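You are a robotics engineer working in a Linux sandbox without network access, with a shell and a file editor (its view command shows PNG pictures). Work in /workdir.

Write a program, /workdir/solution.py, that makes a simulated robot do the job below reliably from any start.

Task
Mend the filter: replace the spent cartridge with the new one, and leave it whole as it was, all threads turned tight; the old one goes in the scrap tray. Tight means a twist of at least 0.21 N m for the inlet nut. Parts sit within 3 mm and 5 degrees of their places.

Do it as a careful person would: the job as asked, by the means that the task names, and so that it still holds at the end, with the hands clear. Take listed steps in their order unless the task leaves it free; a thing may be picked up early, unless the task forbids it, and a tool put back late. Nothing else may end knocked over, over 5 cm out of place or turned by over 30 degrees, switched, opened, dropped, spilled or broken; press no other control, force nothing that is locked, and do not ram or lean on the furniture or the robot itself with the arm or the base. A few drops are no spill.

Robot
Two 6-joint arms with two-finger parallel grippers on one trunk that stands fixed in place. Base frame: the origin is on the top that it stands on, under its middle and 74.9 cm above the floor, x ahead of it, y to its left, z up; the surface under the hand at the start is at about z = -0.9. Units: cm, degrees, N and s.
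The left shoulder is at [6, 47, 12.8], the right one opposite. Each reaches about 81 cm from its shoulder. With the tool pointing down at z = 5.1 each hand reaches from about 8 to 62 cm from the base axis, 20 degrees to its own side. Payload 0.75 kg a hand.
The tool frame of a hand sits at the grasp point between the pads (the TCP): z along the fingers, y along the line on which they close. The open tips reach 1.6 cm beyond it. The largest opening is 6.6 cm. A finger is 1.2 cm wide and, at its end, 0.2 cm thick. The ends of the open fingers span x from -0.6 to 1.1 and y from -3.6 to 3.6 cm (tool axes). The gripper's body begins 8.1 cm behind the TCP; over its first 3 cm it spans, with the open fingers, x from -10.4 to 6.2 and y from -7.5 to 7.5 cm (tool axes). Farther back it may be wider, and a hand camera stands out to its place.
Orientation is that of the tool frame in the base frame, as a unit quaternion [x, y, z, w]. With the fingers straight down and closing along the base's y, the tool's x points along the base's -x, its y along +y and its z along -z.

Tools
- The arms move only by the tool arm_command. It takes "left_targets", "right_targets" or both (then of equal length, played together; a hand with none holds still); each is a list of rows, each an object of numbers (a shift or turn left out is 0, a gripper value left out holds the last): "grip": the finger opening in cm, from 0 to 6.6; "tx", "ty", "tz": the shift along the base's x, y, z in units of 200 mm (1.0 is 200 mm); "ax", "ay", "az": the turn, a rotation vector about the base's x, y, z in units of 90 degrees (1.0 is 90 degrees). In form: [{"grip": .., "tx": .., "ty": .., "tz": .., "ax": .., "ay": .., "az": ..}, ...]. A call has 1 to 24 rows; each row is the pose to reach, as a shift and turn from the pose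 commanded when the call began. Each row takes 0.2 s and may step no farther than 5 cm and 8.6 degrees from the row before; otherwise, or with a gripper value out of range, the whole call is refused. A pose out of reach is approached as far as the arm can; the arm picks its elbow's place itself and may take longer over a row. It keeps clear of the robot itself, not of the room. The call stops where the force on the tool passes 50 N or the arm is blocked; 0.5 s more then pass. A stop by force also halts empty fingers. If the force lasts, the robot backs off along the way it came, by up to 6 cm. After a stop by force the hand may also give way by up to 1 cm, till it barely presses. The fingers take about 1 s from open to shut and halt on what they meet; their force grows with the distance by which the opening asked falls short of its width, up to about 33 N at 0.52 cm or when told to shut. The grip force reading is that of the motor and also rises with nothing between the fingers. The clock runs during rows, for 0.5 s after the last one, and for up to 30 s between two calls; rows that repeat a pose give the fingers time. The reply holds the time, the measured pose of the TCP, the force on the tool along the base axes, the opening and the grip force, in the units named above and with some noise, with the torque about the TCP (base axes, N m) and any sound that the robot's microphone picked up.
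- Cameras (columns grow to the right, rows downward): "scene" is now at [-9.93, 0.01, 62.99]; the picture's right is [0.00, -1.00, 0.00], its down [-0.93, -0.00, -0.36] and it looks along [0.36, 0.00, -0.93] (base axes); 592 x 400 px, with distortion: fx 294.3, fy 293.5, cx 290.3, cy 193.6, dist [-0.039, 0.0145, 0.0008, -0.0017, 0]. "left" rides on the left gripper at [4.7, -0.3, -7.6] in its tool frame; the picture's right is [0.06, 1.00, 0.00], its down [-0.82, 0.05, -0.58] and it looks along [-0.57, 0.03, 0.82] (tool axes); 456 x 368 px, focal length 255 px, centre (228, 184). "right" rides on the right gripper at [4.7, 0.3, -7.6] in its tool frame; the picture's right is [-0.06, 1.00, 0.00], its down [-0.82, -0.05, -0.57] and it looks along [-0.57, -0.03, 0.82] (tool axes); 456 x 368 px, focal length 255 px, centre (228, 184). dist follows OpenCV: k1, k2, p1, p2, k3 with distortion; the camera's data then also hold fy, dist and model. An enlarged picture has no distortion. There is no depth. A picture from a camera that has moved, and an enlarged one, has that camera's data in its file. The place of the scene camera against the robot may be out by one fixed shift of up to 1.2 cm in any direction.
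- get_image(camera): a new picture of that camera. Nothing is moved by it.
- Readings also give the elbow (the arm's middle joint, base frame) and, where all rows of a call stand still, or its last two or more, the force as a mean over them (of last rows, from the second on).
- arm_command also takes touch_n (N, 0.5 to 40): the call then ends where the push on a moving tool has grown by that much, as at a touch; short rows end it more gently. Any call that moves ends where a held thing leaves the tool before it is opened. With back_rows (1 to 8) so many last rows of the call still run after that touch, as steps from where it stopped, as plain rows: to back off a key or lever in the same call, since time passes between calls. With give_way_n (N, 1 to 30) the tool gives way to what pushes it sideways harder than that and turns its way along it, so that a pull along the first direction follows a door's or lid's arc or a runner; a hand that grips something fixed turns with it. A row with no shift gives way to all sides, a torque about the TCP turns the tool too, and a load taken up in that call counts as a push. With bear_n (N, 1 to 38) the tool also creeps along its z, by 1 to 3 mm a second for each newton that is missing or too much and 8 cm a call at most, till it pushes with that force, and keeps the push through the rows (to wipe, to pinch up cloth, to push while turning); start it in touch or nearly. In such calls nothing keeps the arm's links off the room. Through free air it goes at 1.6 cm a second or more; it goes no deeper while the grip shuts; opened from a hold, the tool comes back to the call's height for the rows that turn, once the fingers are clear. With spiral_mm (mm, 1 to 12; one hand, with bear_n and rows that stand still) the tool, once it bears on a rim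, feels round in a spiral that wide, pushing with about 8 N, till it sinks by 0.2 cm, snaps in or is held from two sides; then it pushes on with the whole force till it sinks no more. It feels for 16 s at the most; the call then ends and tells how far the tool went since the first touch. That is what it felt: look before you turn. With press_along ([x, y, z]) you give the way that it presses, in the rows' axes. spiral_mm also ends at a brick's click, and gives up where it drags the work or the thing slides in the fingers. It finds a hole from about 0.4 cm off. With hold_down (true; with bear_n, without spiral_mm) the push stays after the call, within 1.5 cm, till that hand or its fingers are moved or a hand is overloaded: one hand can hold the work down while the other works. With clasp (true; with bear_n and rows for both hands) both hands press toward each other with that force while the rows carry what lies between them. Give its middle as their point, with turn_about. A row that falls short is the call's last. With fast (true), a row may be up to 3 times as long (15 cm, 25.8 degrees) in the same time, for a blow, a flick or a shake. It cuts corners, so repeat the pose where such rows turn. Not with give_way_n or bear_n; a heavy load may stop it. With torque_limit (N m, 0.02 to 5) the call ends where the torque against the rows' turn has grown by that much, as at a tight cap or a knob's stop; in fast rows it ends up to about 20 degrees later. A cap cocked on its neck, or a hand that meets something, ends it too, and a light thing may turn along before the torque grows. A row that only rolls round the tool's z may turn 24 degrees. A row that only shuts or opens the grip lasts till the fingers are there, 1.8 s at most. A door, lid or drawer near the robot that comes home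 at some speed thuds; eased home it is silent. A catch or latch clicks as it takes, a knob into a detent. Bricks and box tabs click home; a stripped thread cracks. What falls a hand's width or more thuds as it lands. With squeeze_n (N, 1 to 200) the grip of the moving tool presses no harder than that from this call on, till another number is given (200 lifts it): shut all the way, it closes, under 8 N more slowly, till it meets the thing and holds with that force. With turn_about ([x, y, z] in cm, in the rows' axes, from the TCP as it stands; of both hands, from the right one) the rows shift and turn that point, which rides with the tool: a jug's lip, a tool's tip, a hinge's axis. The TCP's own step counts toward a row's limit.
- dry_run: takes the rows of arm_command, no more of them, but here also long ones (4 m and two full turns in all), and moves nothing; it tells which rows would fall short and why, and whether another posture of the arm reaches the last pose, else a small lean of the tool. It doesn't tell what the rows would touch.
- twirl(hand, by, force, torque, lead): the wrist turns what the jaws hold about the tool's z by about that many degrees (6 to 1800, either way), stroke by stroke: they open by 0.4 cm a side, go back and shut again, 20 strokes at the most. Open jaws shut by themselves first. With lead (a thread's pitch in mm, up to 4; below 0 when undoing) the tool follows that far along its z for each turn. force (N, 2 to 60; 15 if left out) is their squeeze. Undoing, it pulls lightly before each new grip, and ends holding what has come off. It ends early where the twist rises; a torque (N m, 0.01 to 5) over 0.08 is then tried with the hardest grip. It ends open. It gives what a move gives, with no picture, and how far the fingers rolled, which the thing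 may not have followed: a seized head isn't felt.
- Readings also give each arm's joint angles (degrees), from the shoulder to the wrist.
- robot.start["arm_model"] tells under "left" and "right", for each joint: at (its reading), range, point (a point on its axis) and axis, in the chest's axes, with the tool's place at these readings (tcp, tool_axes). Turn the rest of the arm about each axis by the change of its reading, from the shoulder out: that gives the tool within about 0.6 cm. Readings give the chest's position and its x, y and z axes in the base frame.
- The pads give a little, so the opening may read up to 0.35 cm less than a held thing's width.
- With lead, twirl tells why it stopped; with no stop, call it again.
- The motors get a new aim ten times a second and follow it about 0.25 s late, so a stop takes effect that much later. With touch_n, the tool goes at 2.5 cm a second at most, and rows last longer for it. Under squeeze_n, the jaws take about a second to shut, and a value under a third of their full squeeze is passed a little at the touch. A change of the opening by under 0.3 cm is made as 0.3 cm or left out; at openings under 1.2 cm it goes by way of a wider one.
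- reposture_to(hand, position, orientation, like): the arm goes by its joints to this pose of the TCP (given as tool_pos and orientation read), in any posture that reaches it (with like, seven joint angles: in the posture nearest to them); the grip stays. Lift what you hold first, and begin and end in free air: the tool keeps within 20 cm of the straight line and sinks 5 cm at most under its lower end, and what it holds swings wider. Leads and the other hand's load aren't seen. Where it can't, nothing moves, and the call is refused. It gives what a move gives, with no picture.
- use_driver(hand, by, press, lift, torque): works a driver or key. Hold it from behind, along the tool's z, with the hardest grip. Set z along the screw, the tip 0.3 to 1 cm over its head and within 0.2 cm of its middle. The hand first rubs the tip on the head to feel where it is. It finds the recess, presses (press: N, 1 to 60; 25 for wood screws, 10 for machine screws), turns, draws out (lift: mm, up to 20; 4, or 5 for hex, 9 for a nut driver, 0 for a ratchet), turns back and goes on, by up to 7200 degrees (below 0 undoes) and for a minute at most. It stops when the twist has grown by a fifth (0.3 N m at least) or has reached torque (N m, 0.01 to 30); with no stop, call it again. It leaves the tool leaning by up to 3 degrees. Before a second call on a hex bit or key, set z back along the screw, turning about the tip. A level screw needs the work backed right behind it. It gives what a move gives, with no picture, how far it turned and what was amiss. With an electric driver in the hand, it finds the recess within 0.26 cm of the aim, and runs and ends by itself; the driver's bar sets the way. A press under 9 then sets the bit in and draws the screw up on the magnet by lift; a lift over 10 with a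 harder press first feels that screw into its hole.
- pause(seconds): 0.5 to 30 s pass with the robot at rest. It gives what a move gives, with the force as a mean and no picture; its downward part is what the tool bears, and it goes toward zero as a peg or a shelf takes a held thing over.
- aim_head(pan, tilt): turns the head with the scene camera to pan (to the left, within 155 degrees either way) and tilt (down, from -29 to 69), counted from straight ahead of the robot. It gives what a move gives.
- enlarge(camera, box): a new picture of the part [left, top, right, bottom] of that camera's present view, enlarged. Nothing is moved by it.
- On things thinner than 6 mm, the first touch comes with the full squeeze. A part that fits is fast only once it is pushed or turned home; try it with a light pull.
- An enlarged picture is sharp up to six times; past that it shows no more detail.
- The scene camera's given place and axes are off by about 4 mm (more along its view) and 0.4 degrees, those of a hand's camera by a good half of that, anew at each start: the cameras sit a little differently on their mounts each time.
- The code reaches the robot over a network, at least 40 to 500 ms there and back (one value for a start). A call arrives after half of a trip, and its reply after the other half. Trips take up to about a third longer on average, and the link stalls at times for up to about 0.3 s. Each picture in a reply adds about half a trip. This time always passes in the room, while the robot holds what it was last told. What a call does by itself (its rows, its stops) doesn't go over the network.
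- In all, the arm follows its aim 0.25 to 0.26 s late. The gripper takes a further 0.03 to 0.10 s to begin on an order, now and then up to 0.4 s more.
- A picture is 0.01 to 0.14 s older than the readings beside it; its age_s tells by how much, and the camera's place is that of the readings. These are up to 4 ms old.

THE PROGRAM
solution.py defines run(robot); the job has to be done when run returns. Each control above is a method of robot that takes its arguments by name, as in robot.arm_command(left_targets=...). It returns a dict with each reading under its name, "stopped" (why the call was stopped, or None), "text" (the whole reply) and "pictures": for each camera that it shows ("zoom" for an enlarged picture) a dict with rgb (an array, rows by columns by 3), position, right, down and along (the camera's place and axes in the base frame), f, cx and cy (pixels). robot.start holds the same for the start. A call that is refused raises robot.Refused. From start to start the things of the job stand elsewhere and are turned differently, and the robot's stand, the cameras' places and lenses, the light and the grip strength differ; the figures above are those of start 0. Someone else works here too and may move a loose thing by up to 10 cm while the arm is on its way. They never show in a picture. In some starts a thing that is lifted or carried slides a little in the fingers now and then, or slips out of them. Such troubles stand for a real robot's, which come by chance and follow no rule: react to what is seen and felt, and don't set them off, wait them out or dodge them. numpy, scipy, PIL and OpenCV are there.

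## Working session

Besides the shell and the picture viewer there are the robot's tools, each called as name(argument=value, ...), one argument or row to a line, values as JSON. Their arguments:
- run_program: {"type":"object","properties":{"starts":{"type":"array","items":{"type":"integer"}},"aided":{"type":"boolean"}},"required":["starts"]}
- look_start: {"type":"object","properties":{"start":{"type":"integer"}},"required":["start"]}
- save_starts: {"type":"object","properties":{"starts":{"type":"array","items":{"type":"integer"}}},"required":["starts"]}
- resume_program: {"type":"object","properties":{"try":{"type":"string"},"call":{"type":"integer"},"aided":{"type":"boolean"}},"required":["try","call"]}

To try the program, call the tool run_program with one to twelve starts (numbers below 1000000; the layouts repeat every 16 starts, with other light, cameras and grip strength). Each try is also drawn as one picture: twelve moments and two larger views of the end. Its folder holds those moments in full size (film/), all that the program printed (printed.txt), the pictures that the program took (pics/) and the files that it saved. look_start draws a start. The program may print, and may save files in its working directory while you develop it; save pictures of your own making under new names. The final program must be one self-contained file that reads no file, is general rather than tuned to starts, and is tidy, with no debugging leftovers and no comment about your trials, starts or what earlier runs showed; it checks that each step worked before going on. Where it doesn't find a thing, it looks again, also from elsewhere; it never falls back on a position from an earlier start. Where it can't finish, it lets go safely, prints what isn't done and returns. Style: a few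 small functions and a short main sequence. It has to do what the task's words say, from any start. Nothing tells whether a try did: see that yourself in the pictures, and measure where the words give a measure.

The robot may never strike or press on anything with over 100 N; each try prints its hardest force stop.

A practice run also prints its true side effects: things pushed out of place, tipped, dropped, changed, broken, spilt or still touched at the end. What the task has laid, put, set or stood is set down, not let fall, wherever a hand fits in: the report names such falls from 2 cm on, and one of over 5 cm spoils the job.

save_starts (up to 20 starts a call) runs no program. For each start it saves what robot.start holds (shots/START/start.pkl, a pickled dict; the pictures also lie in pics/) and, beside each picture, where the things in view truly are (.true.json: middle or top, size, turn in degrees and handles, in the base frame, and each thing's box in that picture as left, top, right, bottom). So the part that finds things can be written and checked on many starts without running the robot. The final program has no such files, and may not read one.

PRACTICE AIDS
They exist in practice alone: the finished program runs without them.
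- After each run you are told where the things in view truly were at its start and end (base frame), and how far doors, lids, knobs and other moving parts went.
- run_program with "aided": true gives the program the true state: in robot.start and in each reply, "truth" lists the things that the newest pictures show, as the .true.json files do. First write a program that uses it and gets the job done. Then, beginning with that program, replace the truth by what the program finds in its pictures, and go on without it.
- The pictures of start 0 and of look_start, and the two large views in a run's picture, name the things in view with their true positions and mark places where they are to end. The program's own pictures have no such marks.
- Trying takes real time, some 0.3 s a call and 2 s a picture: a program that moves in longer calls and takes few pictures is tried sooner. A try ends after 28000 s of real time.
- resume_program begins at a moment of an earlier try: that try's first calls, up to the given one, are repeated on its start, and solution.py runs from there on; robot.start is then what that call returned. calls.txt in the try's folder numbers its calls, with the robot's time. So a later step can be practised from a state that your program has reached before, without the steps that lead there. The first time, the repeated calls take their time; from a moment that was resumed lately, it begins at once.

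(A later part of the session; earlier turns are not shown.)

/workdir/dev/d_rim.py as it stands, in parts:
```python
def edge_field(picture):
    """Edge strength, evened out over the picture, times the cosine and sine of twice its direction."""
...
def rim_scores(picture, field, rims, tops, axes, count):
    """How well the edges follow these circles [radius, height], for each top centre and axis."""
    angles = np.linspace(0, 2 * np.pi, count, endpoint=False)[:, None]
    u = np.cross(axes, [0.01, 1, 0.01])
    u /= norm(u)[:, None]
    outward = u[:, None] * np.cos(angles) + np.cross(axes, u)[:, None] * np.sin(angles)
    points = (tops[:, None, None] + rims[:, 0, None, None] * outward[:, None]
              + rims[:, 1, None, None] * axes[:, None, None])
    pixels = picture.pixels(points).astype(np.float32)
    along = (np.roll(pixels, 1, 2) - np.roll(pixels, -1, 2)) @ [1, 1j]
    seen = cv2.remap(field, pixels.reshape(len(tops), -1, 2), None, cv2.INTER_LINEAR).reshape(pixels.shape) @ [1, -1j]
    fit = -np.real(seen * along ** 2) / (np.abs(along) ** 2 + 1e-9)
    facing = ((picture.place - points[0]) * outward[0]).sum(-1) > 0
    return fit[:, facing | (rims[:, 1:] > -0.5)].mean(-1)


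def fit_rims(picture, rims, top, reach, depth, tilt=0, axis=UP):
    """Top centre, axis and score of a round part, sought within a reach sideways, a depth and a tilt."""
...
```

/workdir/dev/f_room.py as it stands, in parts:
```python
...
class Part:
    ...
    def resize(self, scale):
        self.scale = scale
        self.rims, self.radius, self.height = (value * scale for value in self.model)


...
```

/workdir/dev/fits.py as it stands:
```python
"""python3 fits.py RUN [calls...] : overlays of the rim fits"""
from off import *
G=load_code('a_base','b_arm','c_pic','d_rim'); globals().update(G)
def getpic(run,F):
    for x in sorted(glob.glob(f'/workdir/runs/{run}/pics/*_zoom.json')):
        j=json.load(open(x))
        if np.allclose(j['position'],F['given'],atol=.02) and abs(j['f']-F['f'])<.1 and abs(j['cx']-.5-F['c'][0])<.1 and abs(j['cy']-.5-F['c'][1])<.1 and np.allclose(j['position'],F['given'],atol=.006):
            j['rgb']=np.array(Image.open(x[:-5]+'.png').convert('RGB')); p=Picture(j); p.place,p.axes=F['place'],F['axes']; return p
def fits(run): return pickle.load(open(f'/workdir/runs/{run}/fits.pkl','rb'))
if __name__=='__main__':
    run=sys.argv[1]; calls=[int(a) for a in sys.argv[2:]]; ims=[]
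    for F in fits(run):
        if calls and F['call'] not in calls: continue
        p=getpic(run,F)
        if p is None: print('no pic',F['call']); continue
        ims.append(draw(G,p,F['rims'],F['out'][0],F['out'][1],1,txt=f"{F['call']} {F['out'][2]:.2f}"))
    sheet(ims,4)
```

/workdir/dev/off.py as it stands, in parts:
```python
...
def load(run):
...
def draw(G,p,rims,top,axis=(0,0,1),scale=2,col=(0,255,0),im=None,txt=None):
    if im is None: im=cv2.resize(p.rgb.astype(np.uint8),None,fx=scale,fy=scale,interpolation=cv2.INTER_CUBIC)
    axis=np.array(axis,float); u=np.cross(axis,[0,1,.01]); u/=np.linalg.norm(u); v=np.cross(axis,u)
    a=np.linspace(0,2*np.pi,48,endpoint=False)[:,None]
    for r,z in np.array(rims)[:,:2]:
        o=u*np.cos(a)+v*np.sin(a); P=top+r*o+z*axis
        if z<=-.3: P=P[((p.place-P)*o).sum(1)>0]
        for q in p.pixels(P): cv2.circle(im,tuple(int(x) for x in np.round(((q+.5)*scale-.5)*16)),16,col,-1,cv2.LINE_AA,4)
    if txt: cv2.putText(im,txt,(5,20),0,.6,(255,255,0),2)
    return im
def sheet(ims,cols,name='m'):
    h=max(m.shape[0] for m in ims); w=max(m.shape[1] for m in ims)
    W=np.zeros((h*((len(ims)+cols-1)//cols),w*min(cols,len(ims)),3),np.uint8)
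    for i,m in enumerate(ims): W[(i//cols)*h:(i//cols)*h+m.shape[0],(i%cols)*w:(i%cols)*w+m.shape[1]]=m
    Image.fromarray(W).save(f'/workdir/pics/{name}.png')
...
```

View /workdir/pics/m.png

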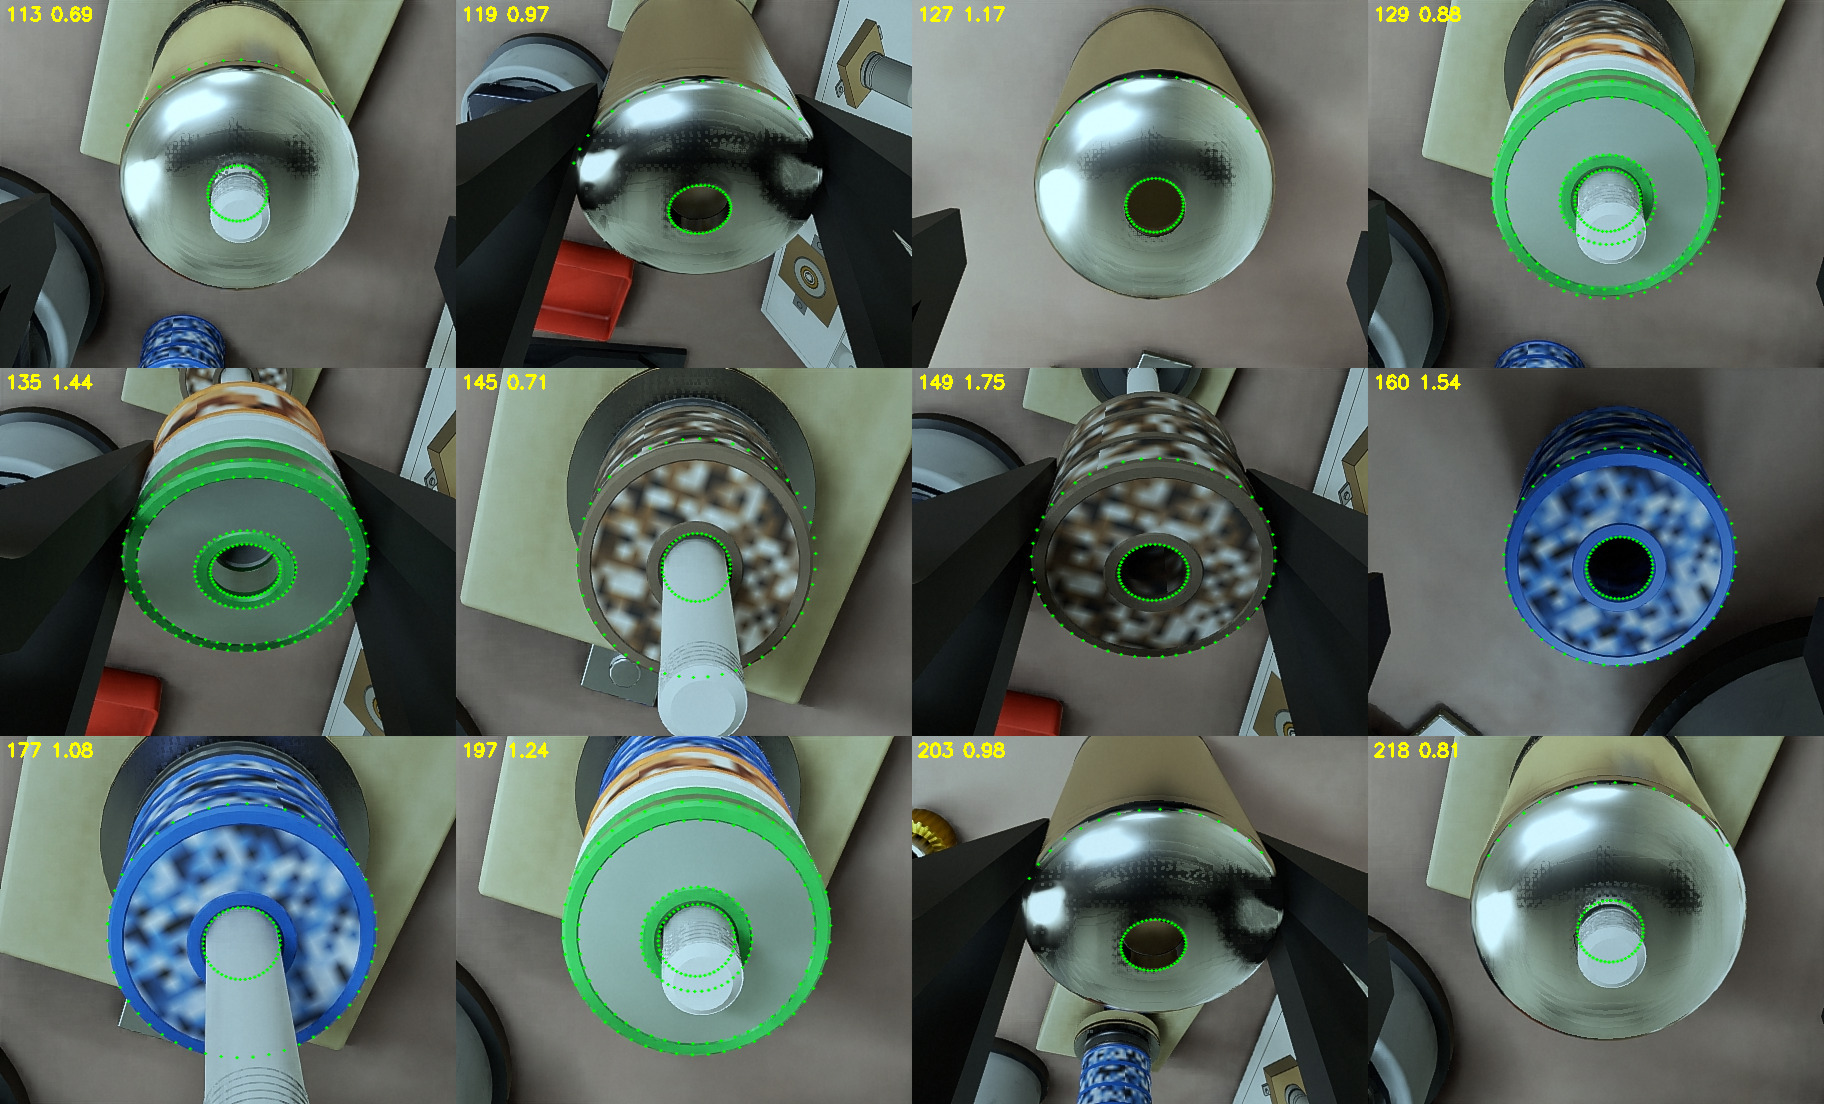

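```bash
cd /workdir/dev; python3 -c "
from off import *
ims=[cv2.resize(np.array(Image.open(f'/workdir/shots/{i}/pics/000_scene.png').convert('RGB'))[0:400,60:532],None,fx=1,fy=1) for i in range(16)]
for i,m in enumerate(ims): cv2.putText(m,str(i),(5,25),0,.9,(255,255,0),2)
sheet(ims,4)
for i in range(16):
    T={t['name']:t for t in json.load(open(f'/workdir/shots/{i}/pics/000_scene.true.json'))['things']}
    print(i,{k:(v.get('centre') or v.get('top')) for k,v in T.items() if k!='filter housing'})
"
```

```text
0 {'new cartridge': [9.6, -3.0, 0.9], 'inlet nut': [9.9, 11.0, 13.3], 'scrap': [1.1, -23.0, -0.5]}
1 {'new cartridge': [8.6, -9.6, 1.2], 'inlet nut': [17.4, 9.0, 13.7], 'scrap': [12.1, -25.8, -0.2], 'leaflet': [44.8, 6.5, 13.4], 'scrap tray': [12.1, -25.8, 1.1]}
2 {'new cartridge': [9.3, -7.4, 1.3], 'inlet nut': [12.4, 10.3, 14.2], 'scrap': [9.2, -24.6, -0.2], 'leaflet': [33.6, 14.0, 13.4], 'scrap tray': [9.2, -24.6, 1.2]}
3 {'new cartridge': [16.7, -8.2, 1.0], 'inlet nut': [14.4, 8.7, 13.5], 'scrap': [5.8, -25.4, -0.5], 'leaflet': [44.2, 17.0, 11.6], 'scrap tray': [5.8, -25.4, 0.8]}
4 {'new cartridge': [8.3, -9.4, 1.8], 'inlet nut': [10.7, 9.0, 14.9], 'scrap': [4.3, -25.5, 0.4], 'leaflet': [35.3, -0.8, 13.3], 'scrap tray': [4.3, -25.5, 1.8]}
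5 {'new cartridge': [27.8, 7.3, 0.9], 'inlet nut': [19.8, 11.9, 13.7], 'scrap': [15.2, -22.9, -0.6], 'leaflet': [43.9, -2.3, 11.5], 'scrap tray': [15.2, -22.9, 0.7]}
6 {'new cartridge': [12.8, -8.5, 1.2], 'inlet nut': [12.6, 12.6, 14.5], 'scrap': [3.7, -21.4, -0.3], 'leaflet': [39.3, 14.1, 12.4]}
7 {'new cartridge': [23.7, 7.1, 1.7], 'inlet nut': [13.4, 8.3, 14.6], 'scrap': [22.2, -12.8, 0.3], 'leaflet': [45.1, 18.4, 13.7], 'scrap tray': [22.2, -12.8, 1.5]}
8 {'new cartridge': [17.5, 6.9, 1.8], 'inlet nut': [13.8, -11.4, 14.8], 'scrap': [10.4, 23.6, 0.4], 'scrap tray': [10.4, 23.6, 1.7]}
9 {'new cartridge': [5.6, -9.0, 0.9], 'inlet nut': [8.6, 4.4, 13.3], 'scrap': [1.7, -23.3, -0.5]}
10 {'new cartridge': [11.0, 4.1, 1.1], 'inlet nut': [20.3, 10.6, 13.4], 'scrap': [7.6, -17.1, -0.2], 'leaflet': [39.9, -4.1, 12.5], 'scrap tray': [7.6, -17.1, 1.1]}
11 {'new cartridge': [15.0, -9.4, 1.2], 'inlet nut': [11.9, 10.8, 13.8], 'scrap': [12.2, -24.3, -0.2], 'leaflet': [35.8, 9.7, 12.8], 'scrap tray': [12.2, -24.3, 1.1]}
12 {'new cartridge': [-4.9, -14.2, 0.9], 'inlet nut': [5.1, 9.0, 13.5], 'scrap': [0.4, -25.8, -0.5], 'leaflet': [24.5, 9.2, 12.8], 'scrap tray': [0.4, -25.8, 0.8]}
13 {'new cartridge': [21.3, -5.0, 1.2], 'inlet nut': [13.2, 5.4, 13.5], 'scrap': [2.9, -28.1, -0.1], 'leaflet': [45.1, -2.5, 12.3], 'scrap tray': [2.9, -28.1, 1.2]}
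14 {'new cartridge': [18.6, 11.9, 1.0], 'inlet nut': [12.1, -9.1, 13.6], 'scrap': [8.0, 25.8, -0.4], 'scrap tray': [8.0, 25.8, 1.0]}
15 {'new cartridge': [24.9, 11.4, 1.3], 'inlet nut': [14.9, 10.0, 13.7], 'scrap': [5.3, -23.8, -0.1], 'leaflet': [42.1, -2.1, 12.4], 'scrap tray': [5.3, -23.8, 1.2]}
```

View /workdir/pics/m.png

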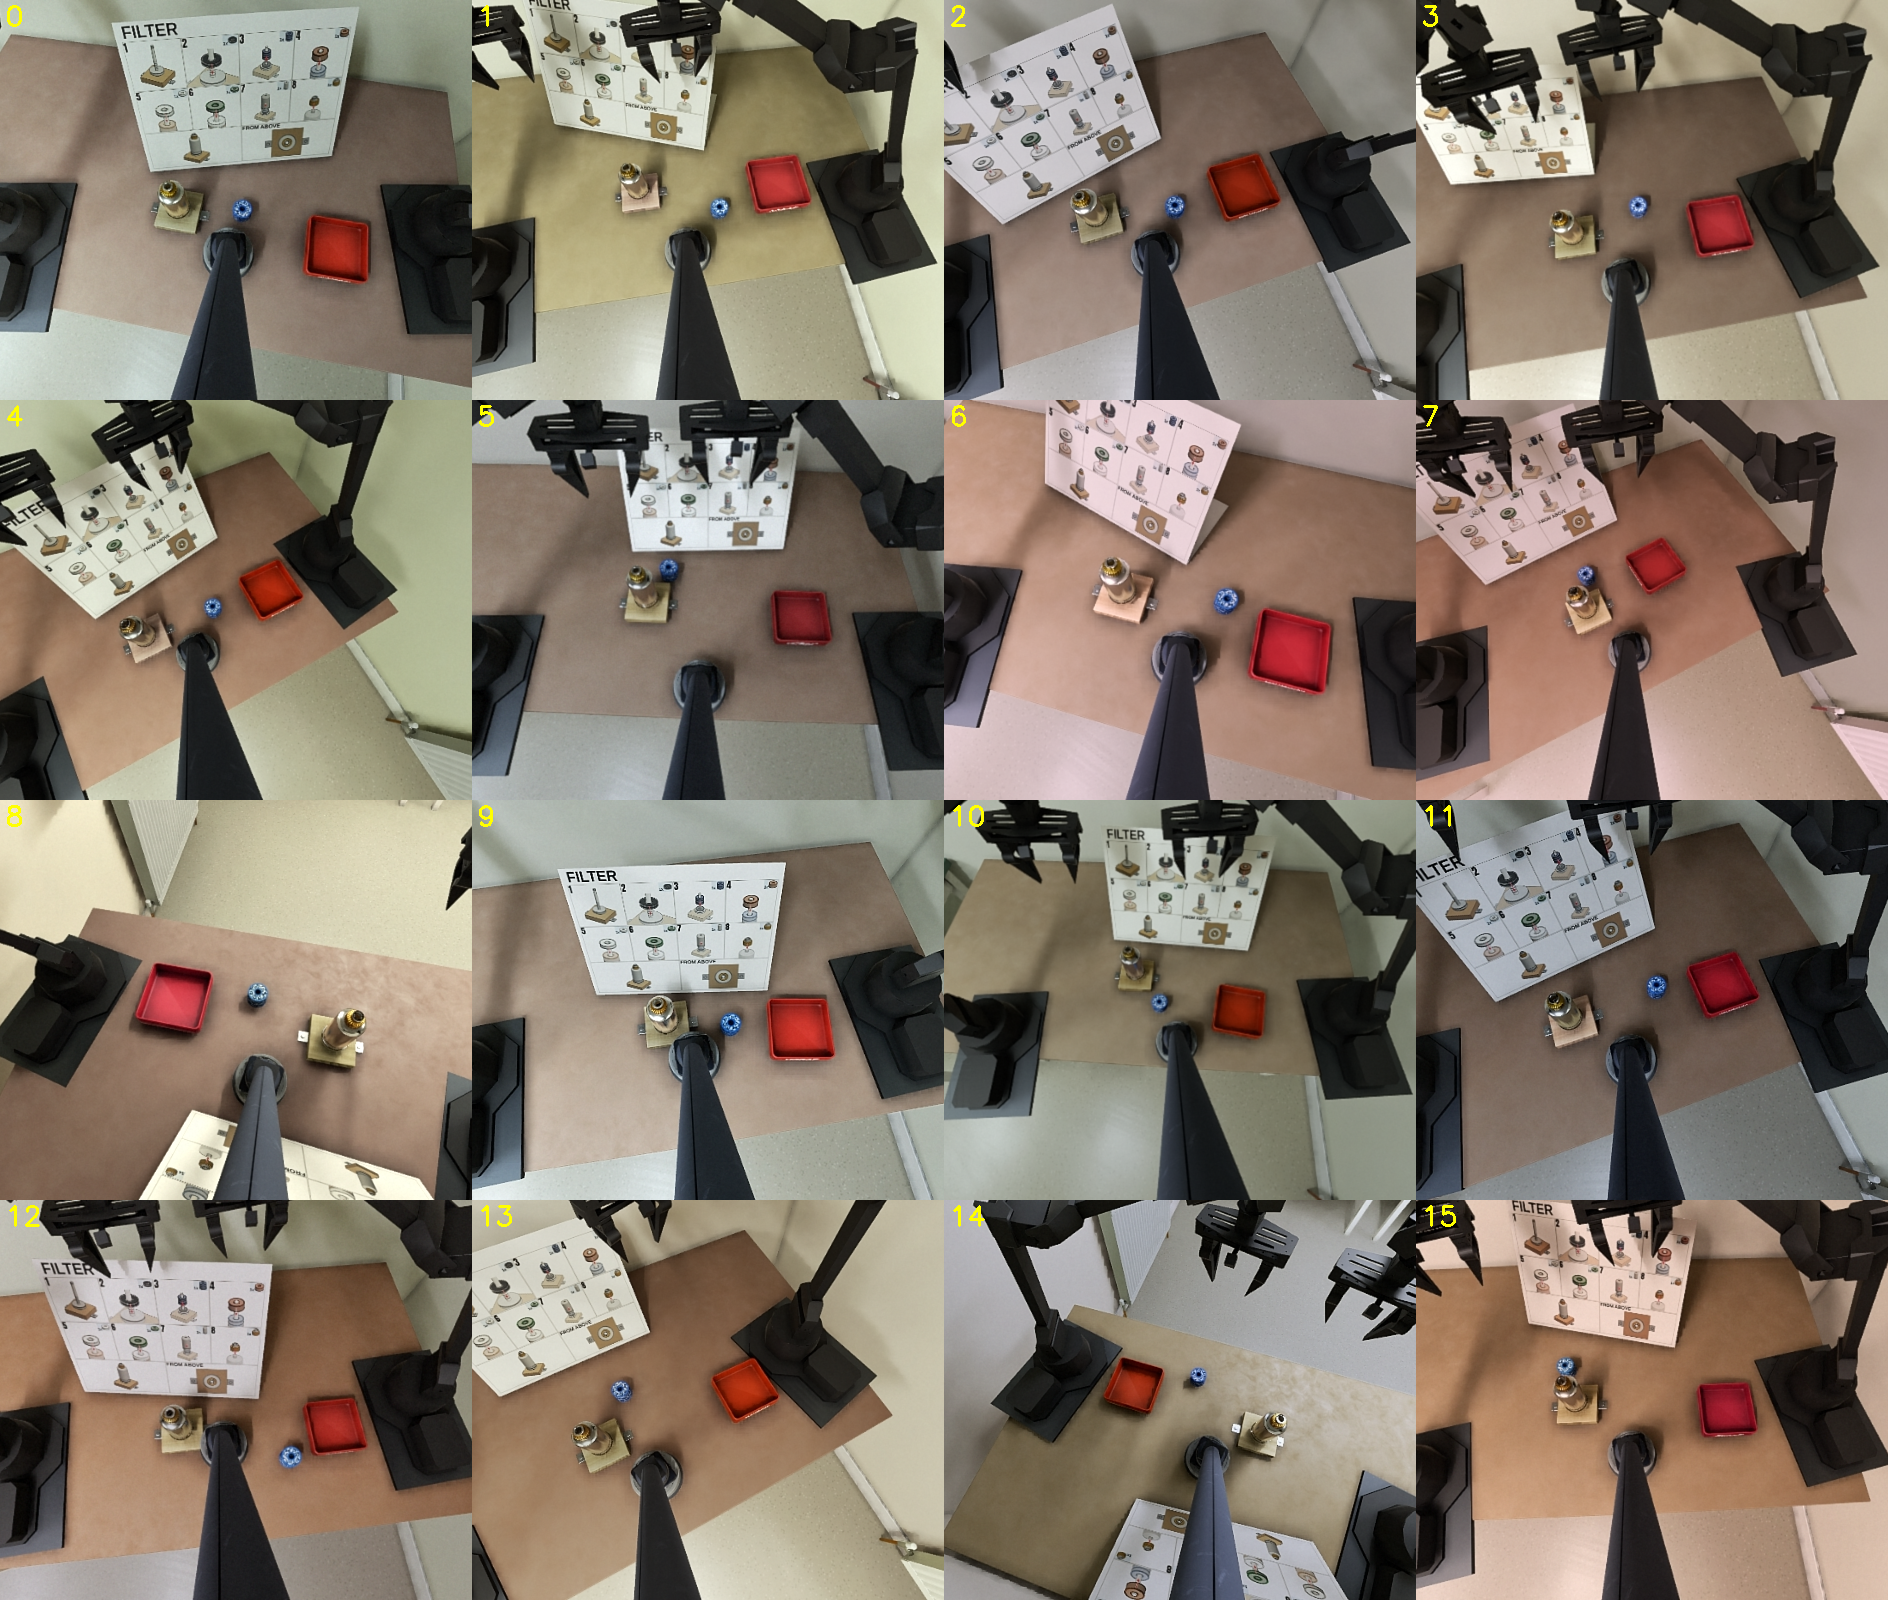

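```bash
cd /workdir/dev; sed -i 's/rims\[:, 1:\] > -0.5/rims[:, 1:] > -1/' d_rim.py; sed -i 's/if z<=-.3:/if z<=-1:/' off.py
cat > t9.py <<'E'
from fits import *
run='016_start0'
FS=fits(run)
DISC=[(2.1,-0.05),(1.85,0),(0.87,0),(0.6,0)]
M={'h':[(0.6,0),(2.52,-0.6),(2.53,-8.9)],'r':DISC+[(2.1,-3.9)],'c':DISC+[(2.1,-3.55)]}
calls={'h':[113,119,121,127,199,203,205,218],'r':[129,135,137,143,179,186,188,197],'c':[145,149,151,157,160,166,169,177]}
ims=[]
for k,cs in calls.items():
    for F in FS:
        if F['call'] not in cs: continue
        p=getpic(run,F)
        rims=np.array(M[k])*1.003
        tilt=F['args'][2]
        top,ax,q=fit_rims(p,rims,F['top'],0.8,0.8,tilt,F['axis'])
        print(k,F['call'],top,top-F['top'],np.degrees(ax-F['axis']),round(q,2))
        ims.append(draw(G,p,rims,top,ax,1,txt=f"{F['call']} {q:.2f}"))
sheet(ims[:8]+ims[9:11]+ims[12:14]+ims[16:20],4)
E
python3 t9.py
```

```text
h 113 [ 9.53 10.73 11.68] [ 0.03 -0.12 -0.3 ] [0. 0. 0.] 0.96
h 119 [ 9.41 10.92 23.43] [ 0.02 -0.12  0.1 ] [ 0.02  1.24 -0.01] 1.21
h 121 [ 8.05 27.89 12.45] [ 0.07 -0.09  0.13] [ 0.02  1.41 -0.03] 1.15
h 127 [ 8.04 27.95  8.13] [ 0.04 -0.05  0.17] [0. 0. 0.] 1.37
h 199 [ 8.03 27.93  8.13] [-0.03  0.11  0.45] [0. 0. 0.] 1.38
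h 203 [ 8.17 28.08 12.15] [-0.06  0.15  0.43] [-0.02  1.64 -0.03] 1.13
h 205 [ 9.5  10.94 24.21] [-0.07  0.1   0.41] [-0.29  0.84  0.  ] 1.19
h 218 [ 9.51 10.78 11.77] [ 0.01 -0.07 -0.2 ] [0. 0. 0.] 0.88
r 129 [ 9.45 10.79 11.2 ] [-0.05 -0.05 -0.17] [0. 0. 0.] 1.23
r 135 [ 9.47 10.79 17.97] [0.01 0.01 0.02] [ 0.28  0.61 -0.  ] 1.43
r 137 [-8.   11.96  6.96] [ 0.02 -0.06 -0.04] [ 0.55 -0.29 -0.  ] 1.55
r 143 [-8.07 11.97  3.  ] [-0.07 -0.03  0.06] [0. 0. 0.] 1.69
r 179 [-8.05 11.96  2.99] [ 0.02 -0.01 -0.01] [0. 0. 0.] 1.69
r 186 [-8.19 11.93  7.01] [ 0.02 -0.03  0.11] [ 0.61  0.12 -0.  ] 1.53
r 188 [ 9.41 10.86 19.05] [ 0.06 -0.03  0.05] [ 0.12  0.71 -0.01] 1.43
r 197 [ 9.45 10.79 11.19] [-0.05 -0.06 -0.18] [0. 0. 0.] 1.22
c 145 [ 9.45 10.82  7.27] [-0.05 -0.03 -0.19] [0. 0. 0.] 0.88
c 149 [ 9.52 10.89 18.05] [-0.04 -0.06  0.  ] [ 0.27  0.53 -0.01] 1.27
c 151 [20.02 31.96  6.7 ] [ 0.04 -0.07 -0.04] [ 0.04  0.73 -0.01] 1.29
c 157 [20.04 32.04  2.46] [ 0.04  0.04 -0.14] [0. 0. 0.] 1.32
c 160 [ 9.06 -3.17  2.47] [-0.14 -0.14 -0.12] [0. 0. 0.] 1.33
c 166 [ 9.22 -3.04  6.11] [-0.03  0.12  0.  ] [ 0.7  -0.04 -0.  ] 1.18
c 169 [ 9.51 10.75 18.99] [-0.02 -0.07  0.02] [-0.16  0.56 -0.  ] 1.39
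c 177 [ 9.48 10.77  7.31] [-0.02 -0.08 -0.15] [0. 0. 0.] 1.06
```

View /workdir/pics/m.png

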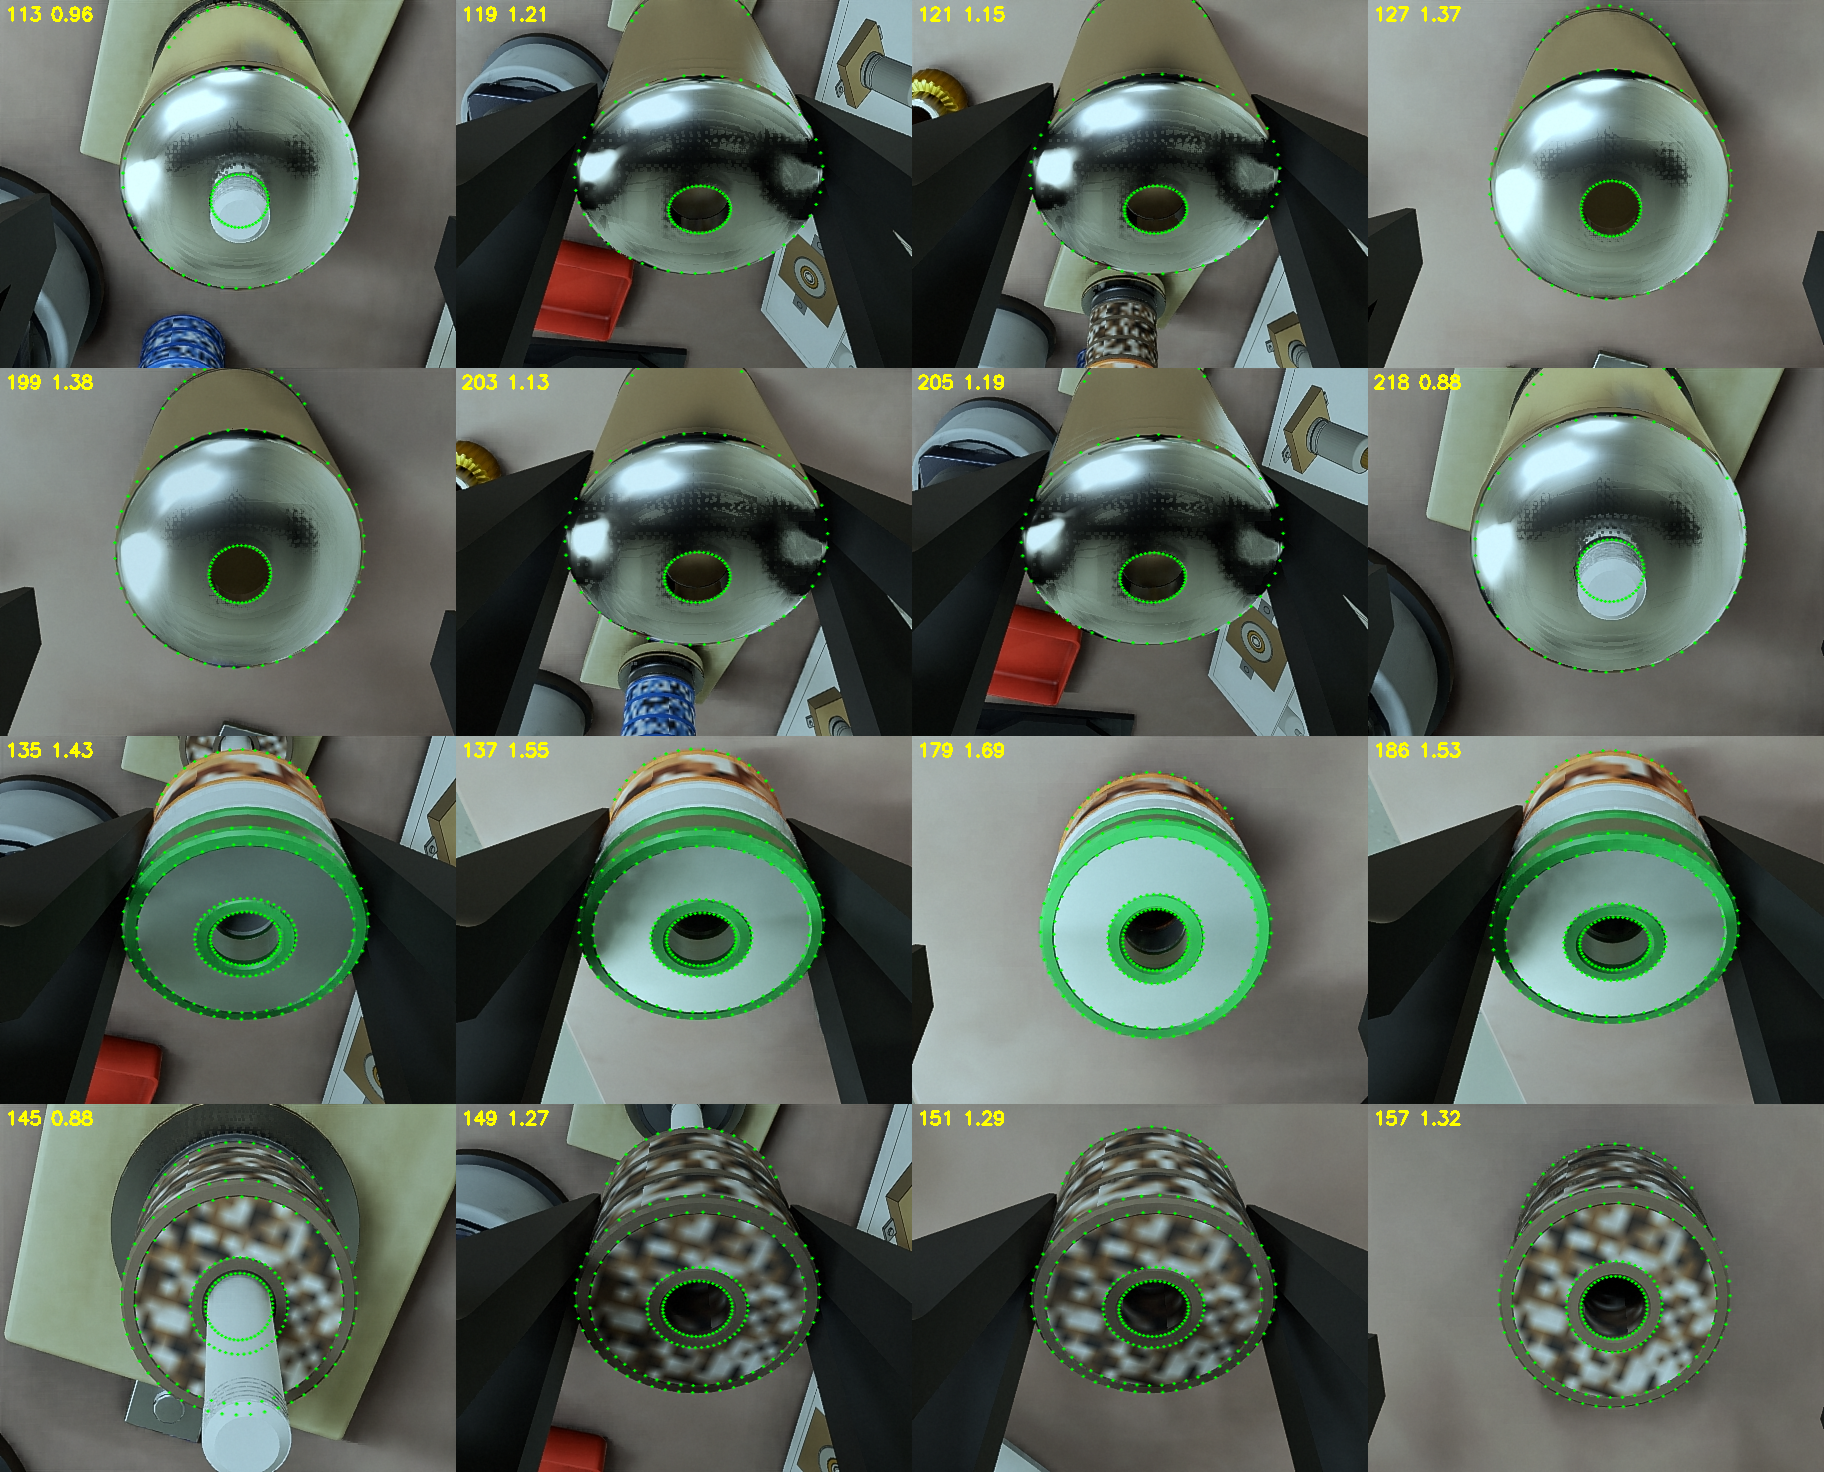

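```bash
cd /workdir/dev; cat > t10.py <<'E'
from fits import *
from scipy.optimize import minimize
run='016_start0'
FS={F['call']:F for F in fits(run)}
Z={113:11.93,218:11.93,119:FS[119]['top'][2]-.04,121:FS[121]['top'][2]-.04,127:7.99,199:7.99,203:FS[203]['top'][2]+.31,205:FS[205]['top'][2]+.31}
for c,z in Z.items():
    F=FS[c]; p=getpic(run,F); field=cv2.GaussianBlur(edge_field(p),(0,0),1.0)
    top,ax,q=fit_rims(p,np.array([(0.6,0),(2.52,-0.6),(2.53,-8.9)]),F['top'],0.8,0.8,0,F['axis'])
    top=p.place+(top-p.place)*(z-p.place[2])/(top[2]-p.place[2])
    # scan of circle radius/height about this axis
    out=[]
    for rr,zz in ((np.arange(.5,.75,.01),[0]),(np.arange(2.3,2.7,.01),np.arange(-.99,0,.03))):
        S=np.array([[rim_scores(p,field,np.array([(r,h)]),top[None],ax[None],72)[0] for r in rr] for h in zz])
        i,j=np.unravel_index(S.argmax(),S.shape); out.append((round(rr[j],2),round(zz[i],2),round(S.max(),2)))
    print(c,top,out)
E
python3 t10.py | sed 's/np.float64//g'
```

```text
113 [ 9.51 10.84 11.93] [((0.6), 0, (0.52)), ((2.49), (-0.54), (1.1))]
218 [ 9.5  10.85 11.93] [((0.59), 0, (0.62)), ((2.5), (-0.63), (1.11))]
119 [ 9.43 10.79 23.29] [((0.62), 0, (1.17)), ((2.56), (-0.54), (0.87))]
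121 [ 8.08 27.74 12.27] [((0.62), 0, (1.23)), ((2.54), (-0.51), (0.86))]
127 [ 8.06 27.89  7.99] [((0.62), 0, (1.34)), ((2.48), (-0.48), (1.24))]
199 [ 8.05 27.87  7.99] [((0.62), 0, (1.35)), ((2.48), (-0.48), (1.22))]
203 [ 8.19 27.96 12.03] [((0.62), 0, (1.19)), ((2.53), (-0.51), (0.87))]
205 [ 9.52 10.85 24.11] [((0.62), 0, (1.15)), ((2.58), (-0.57), (0.89))]
```

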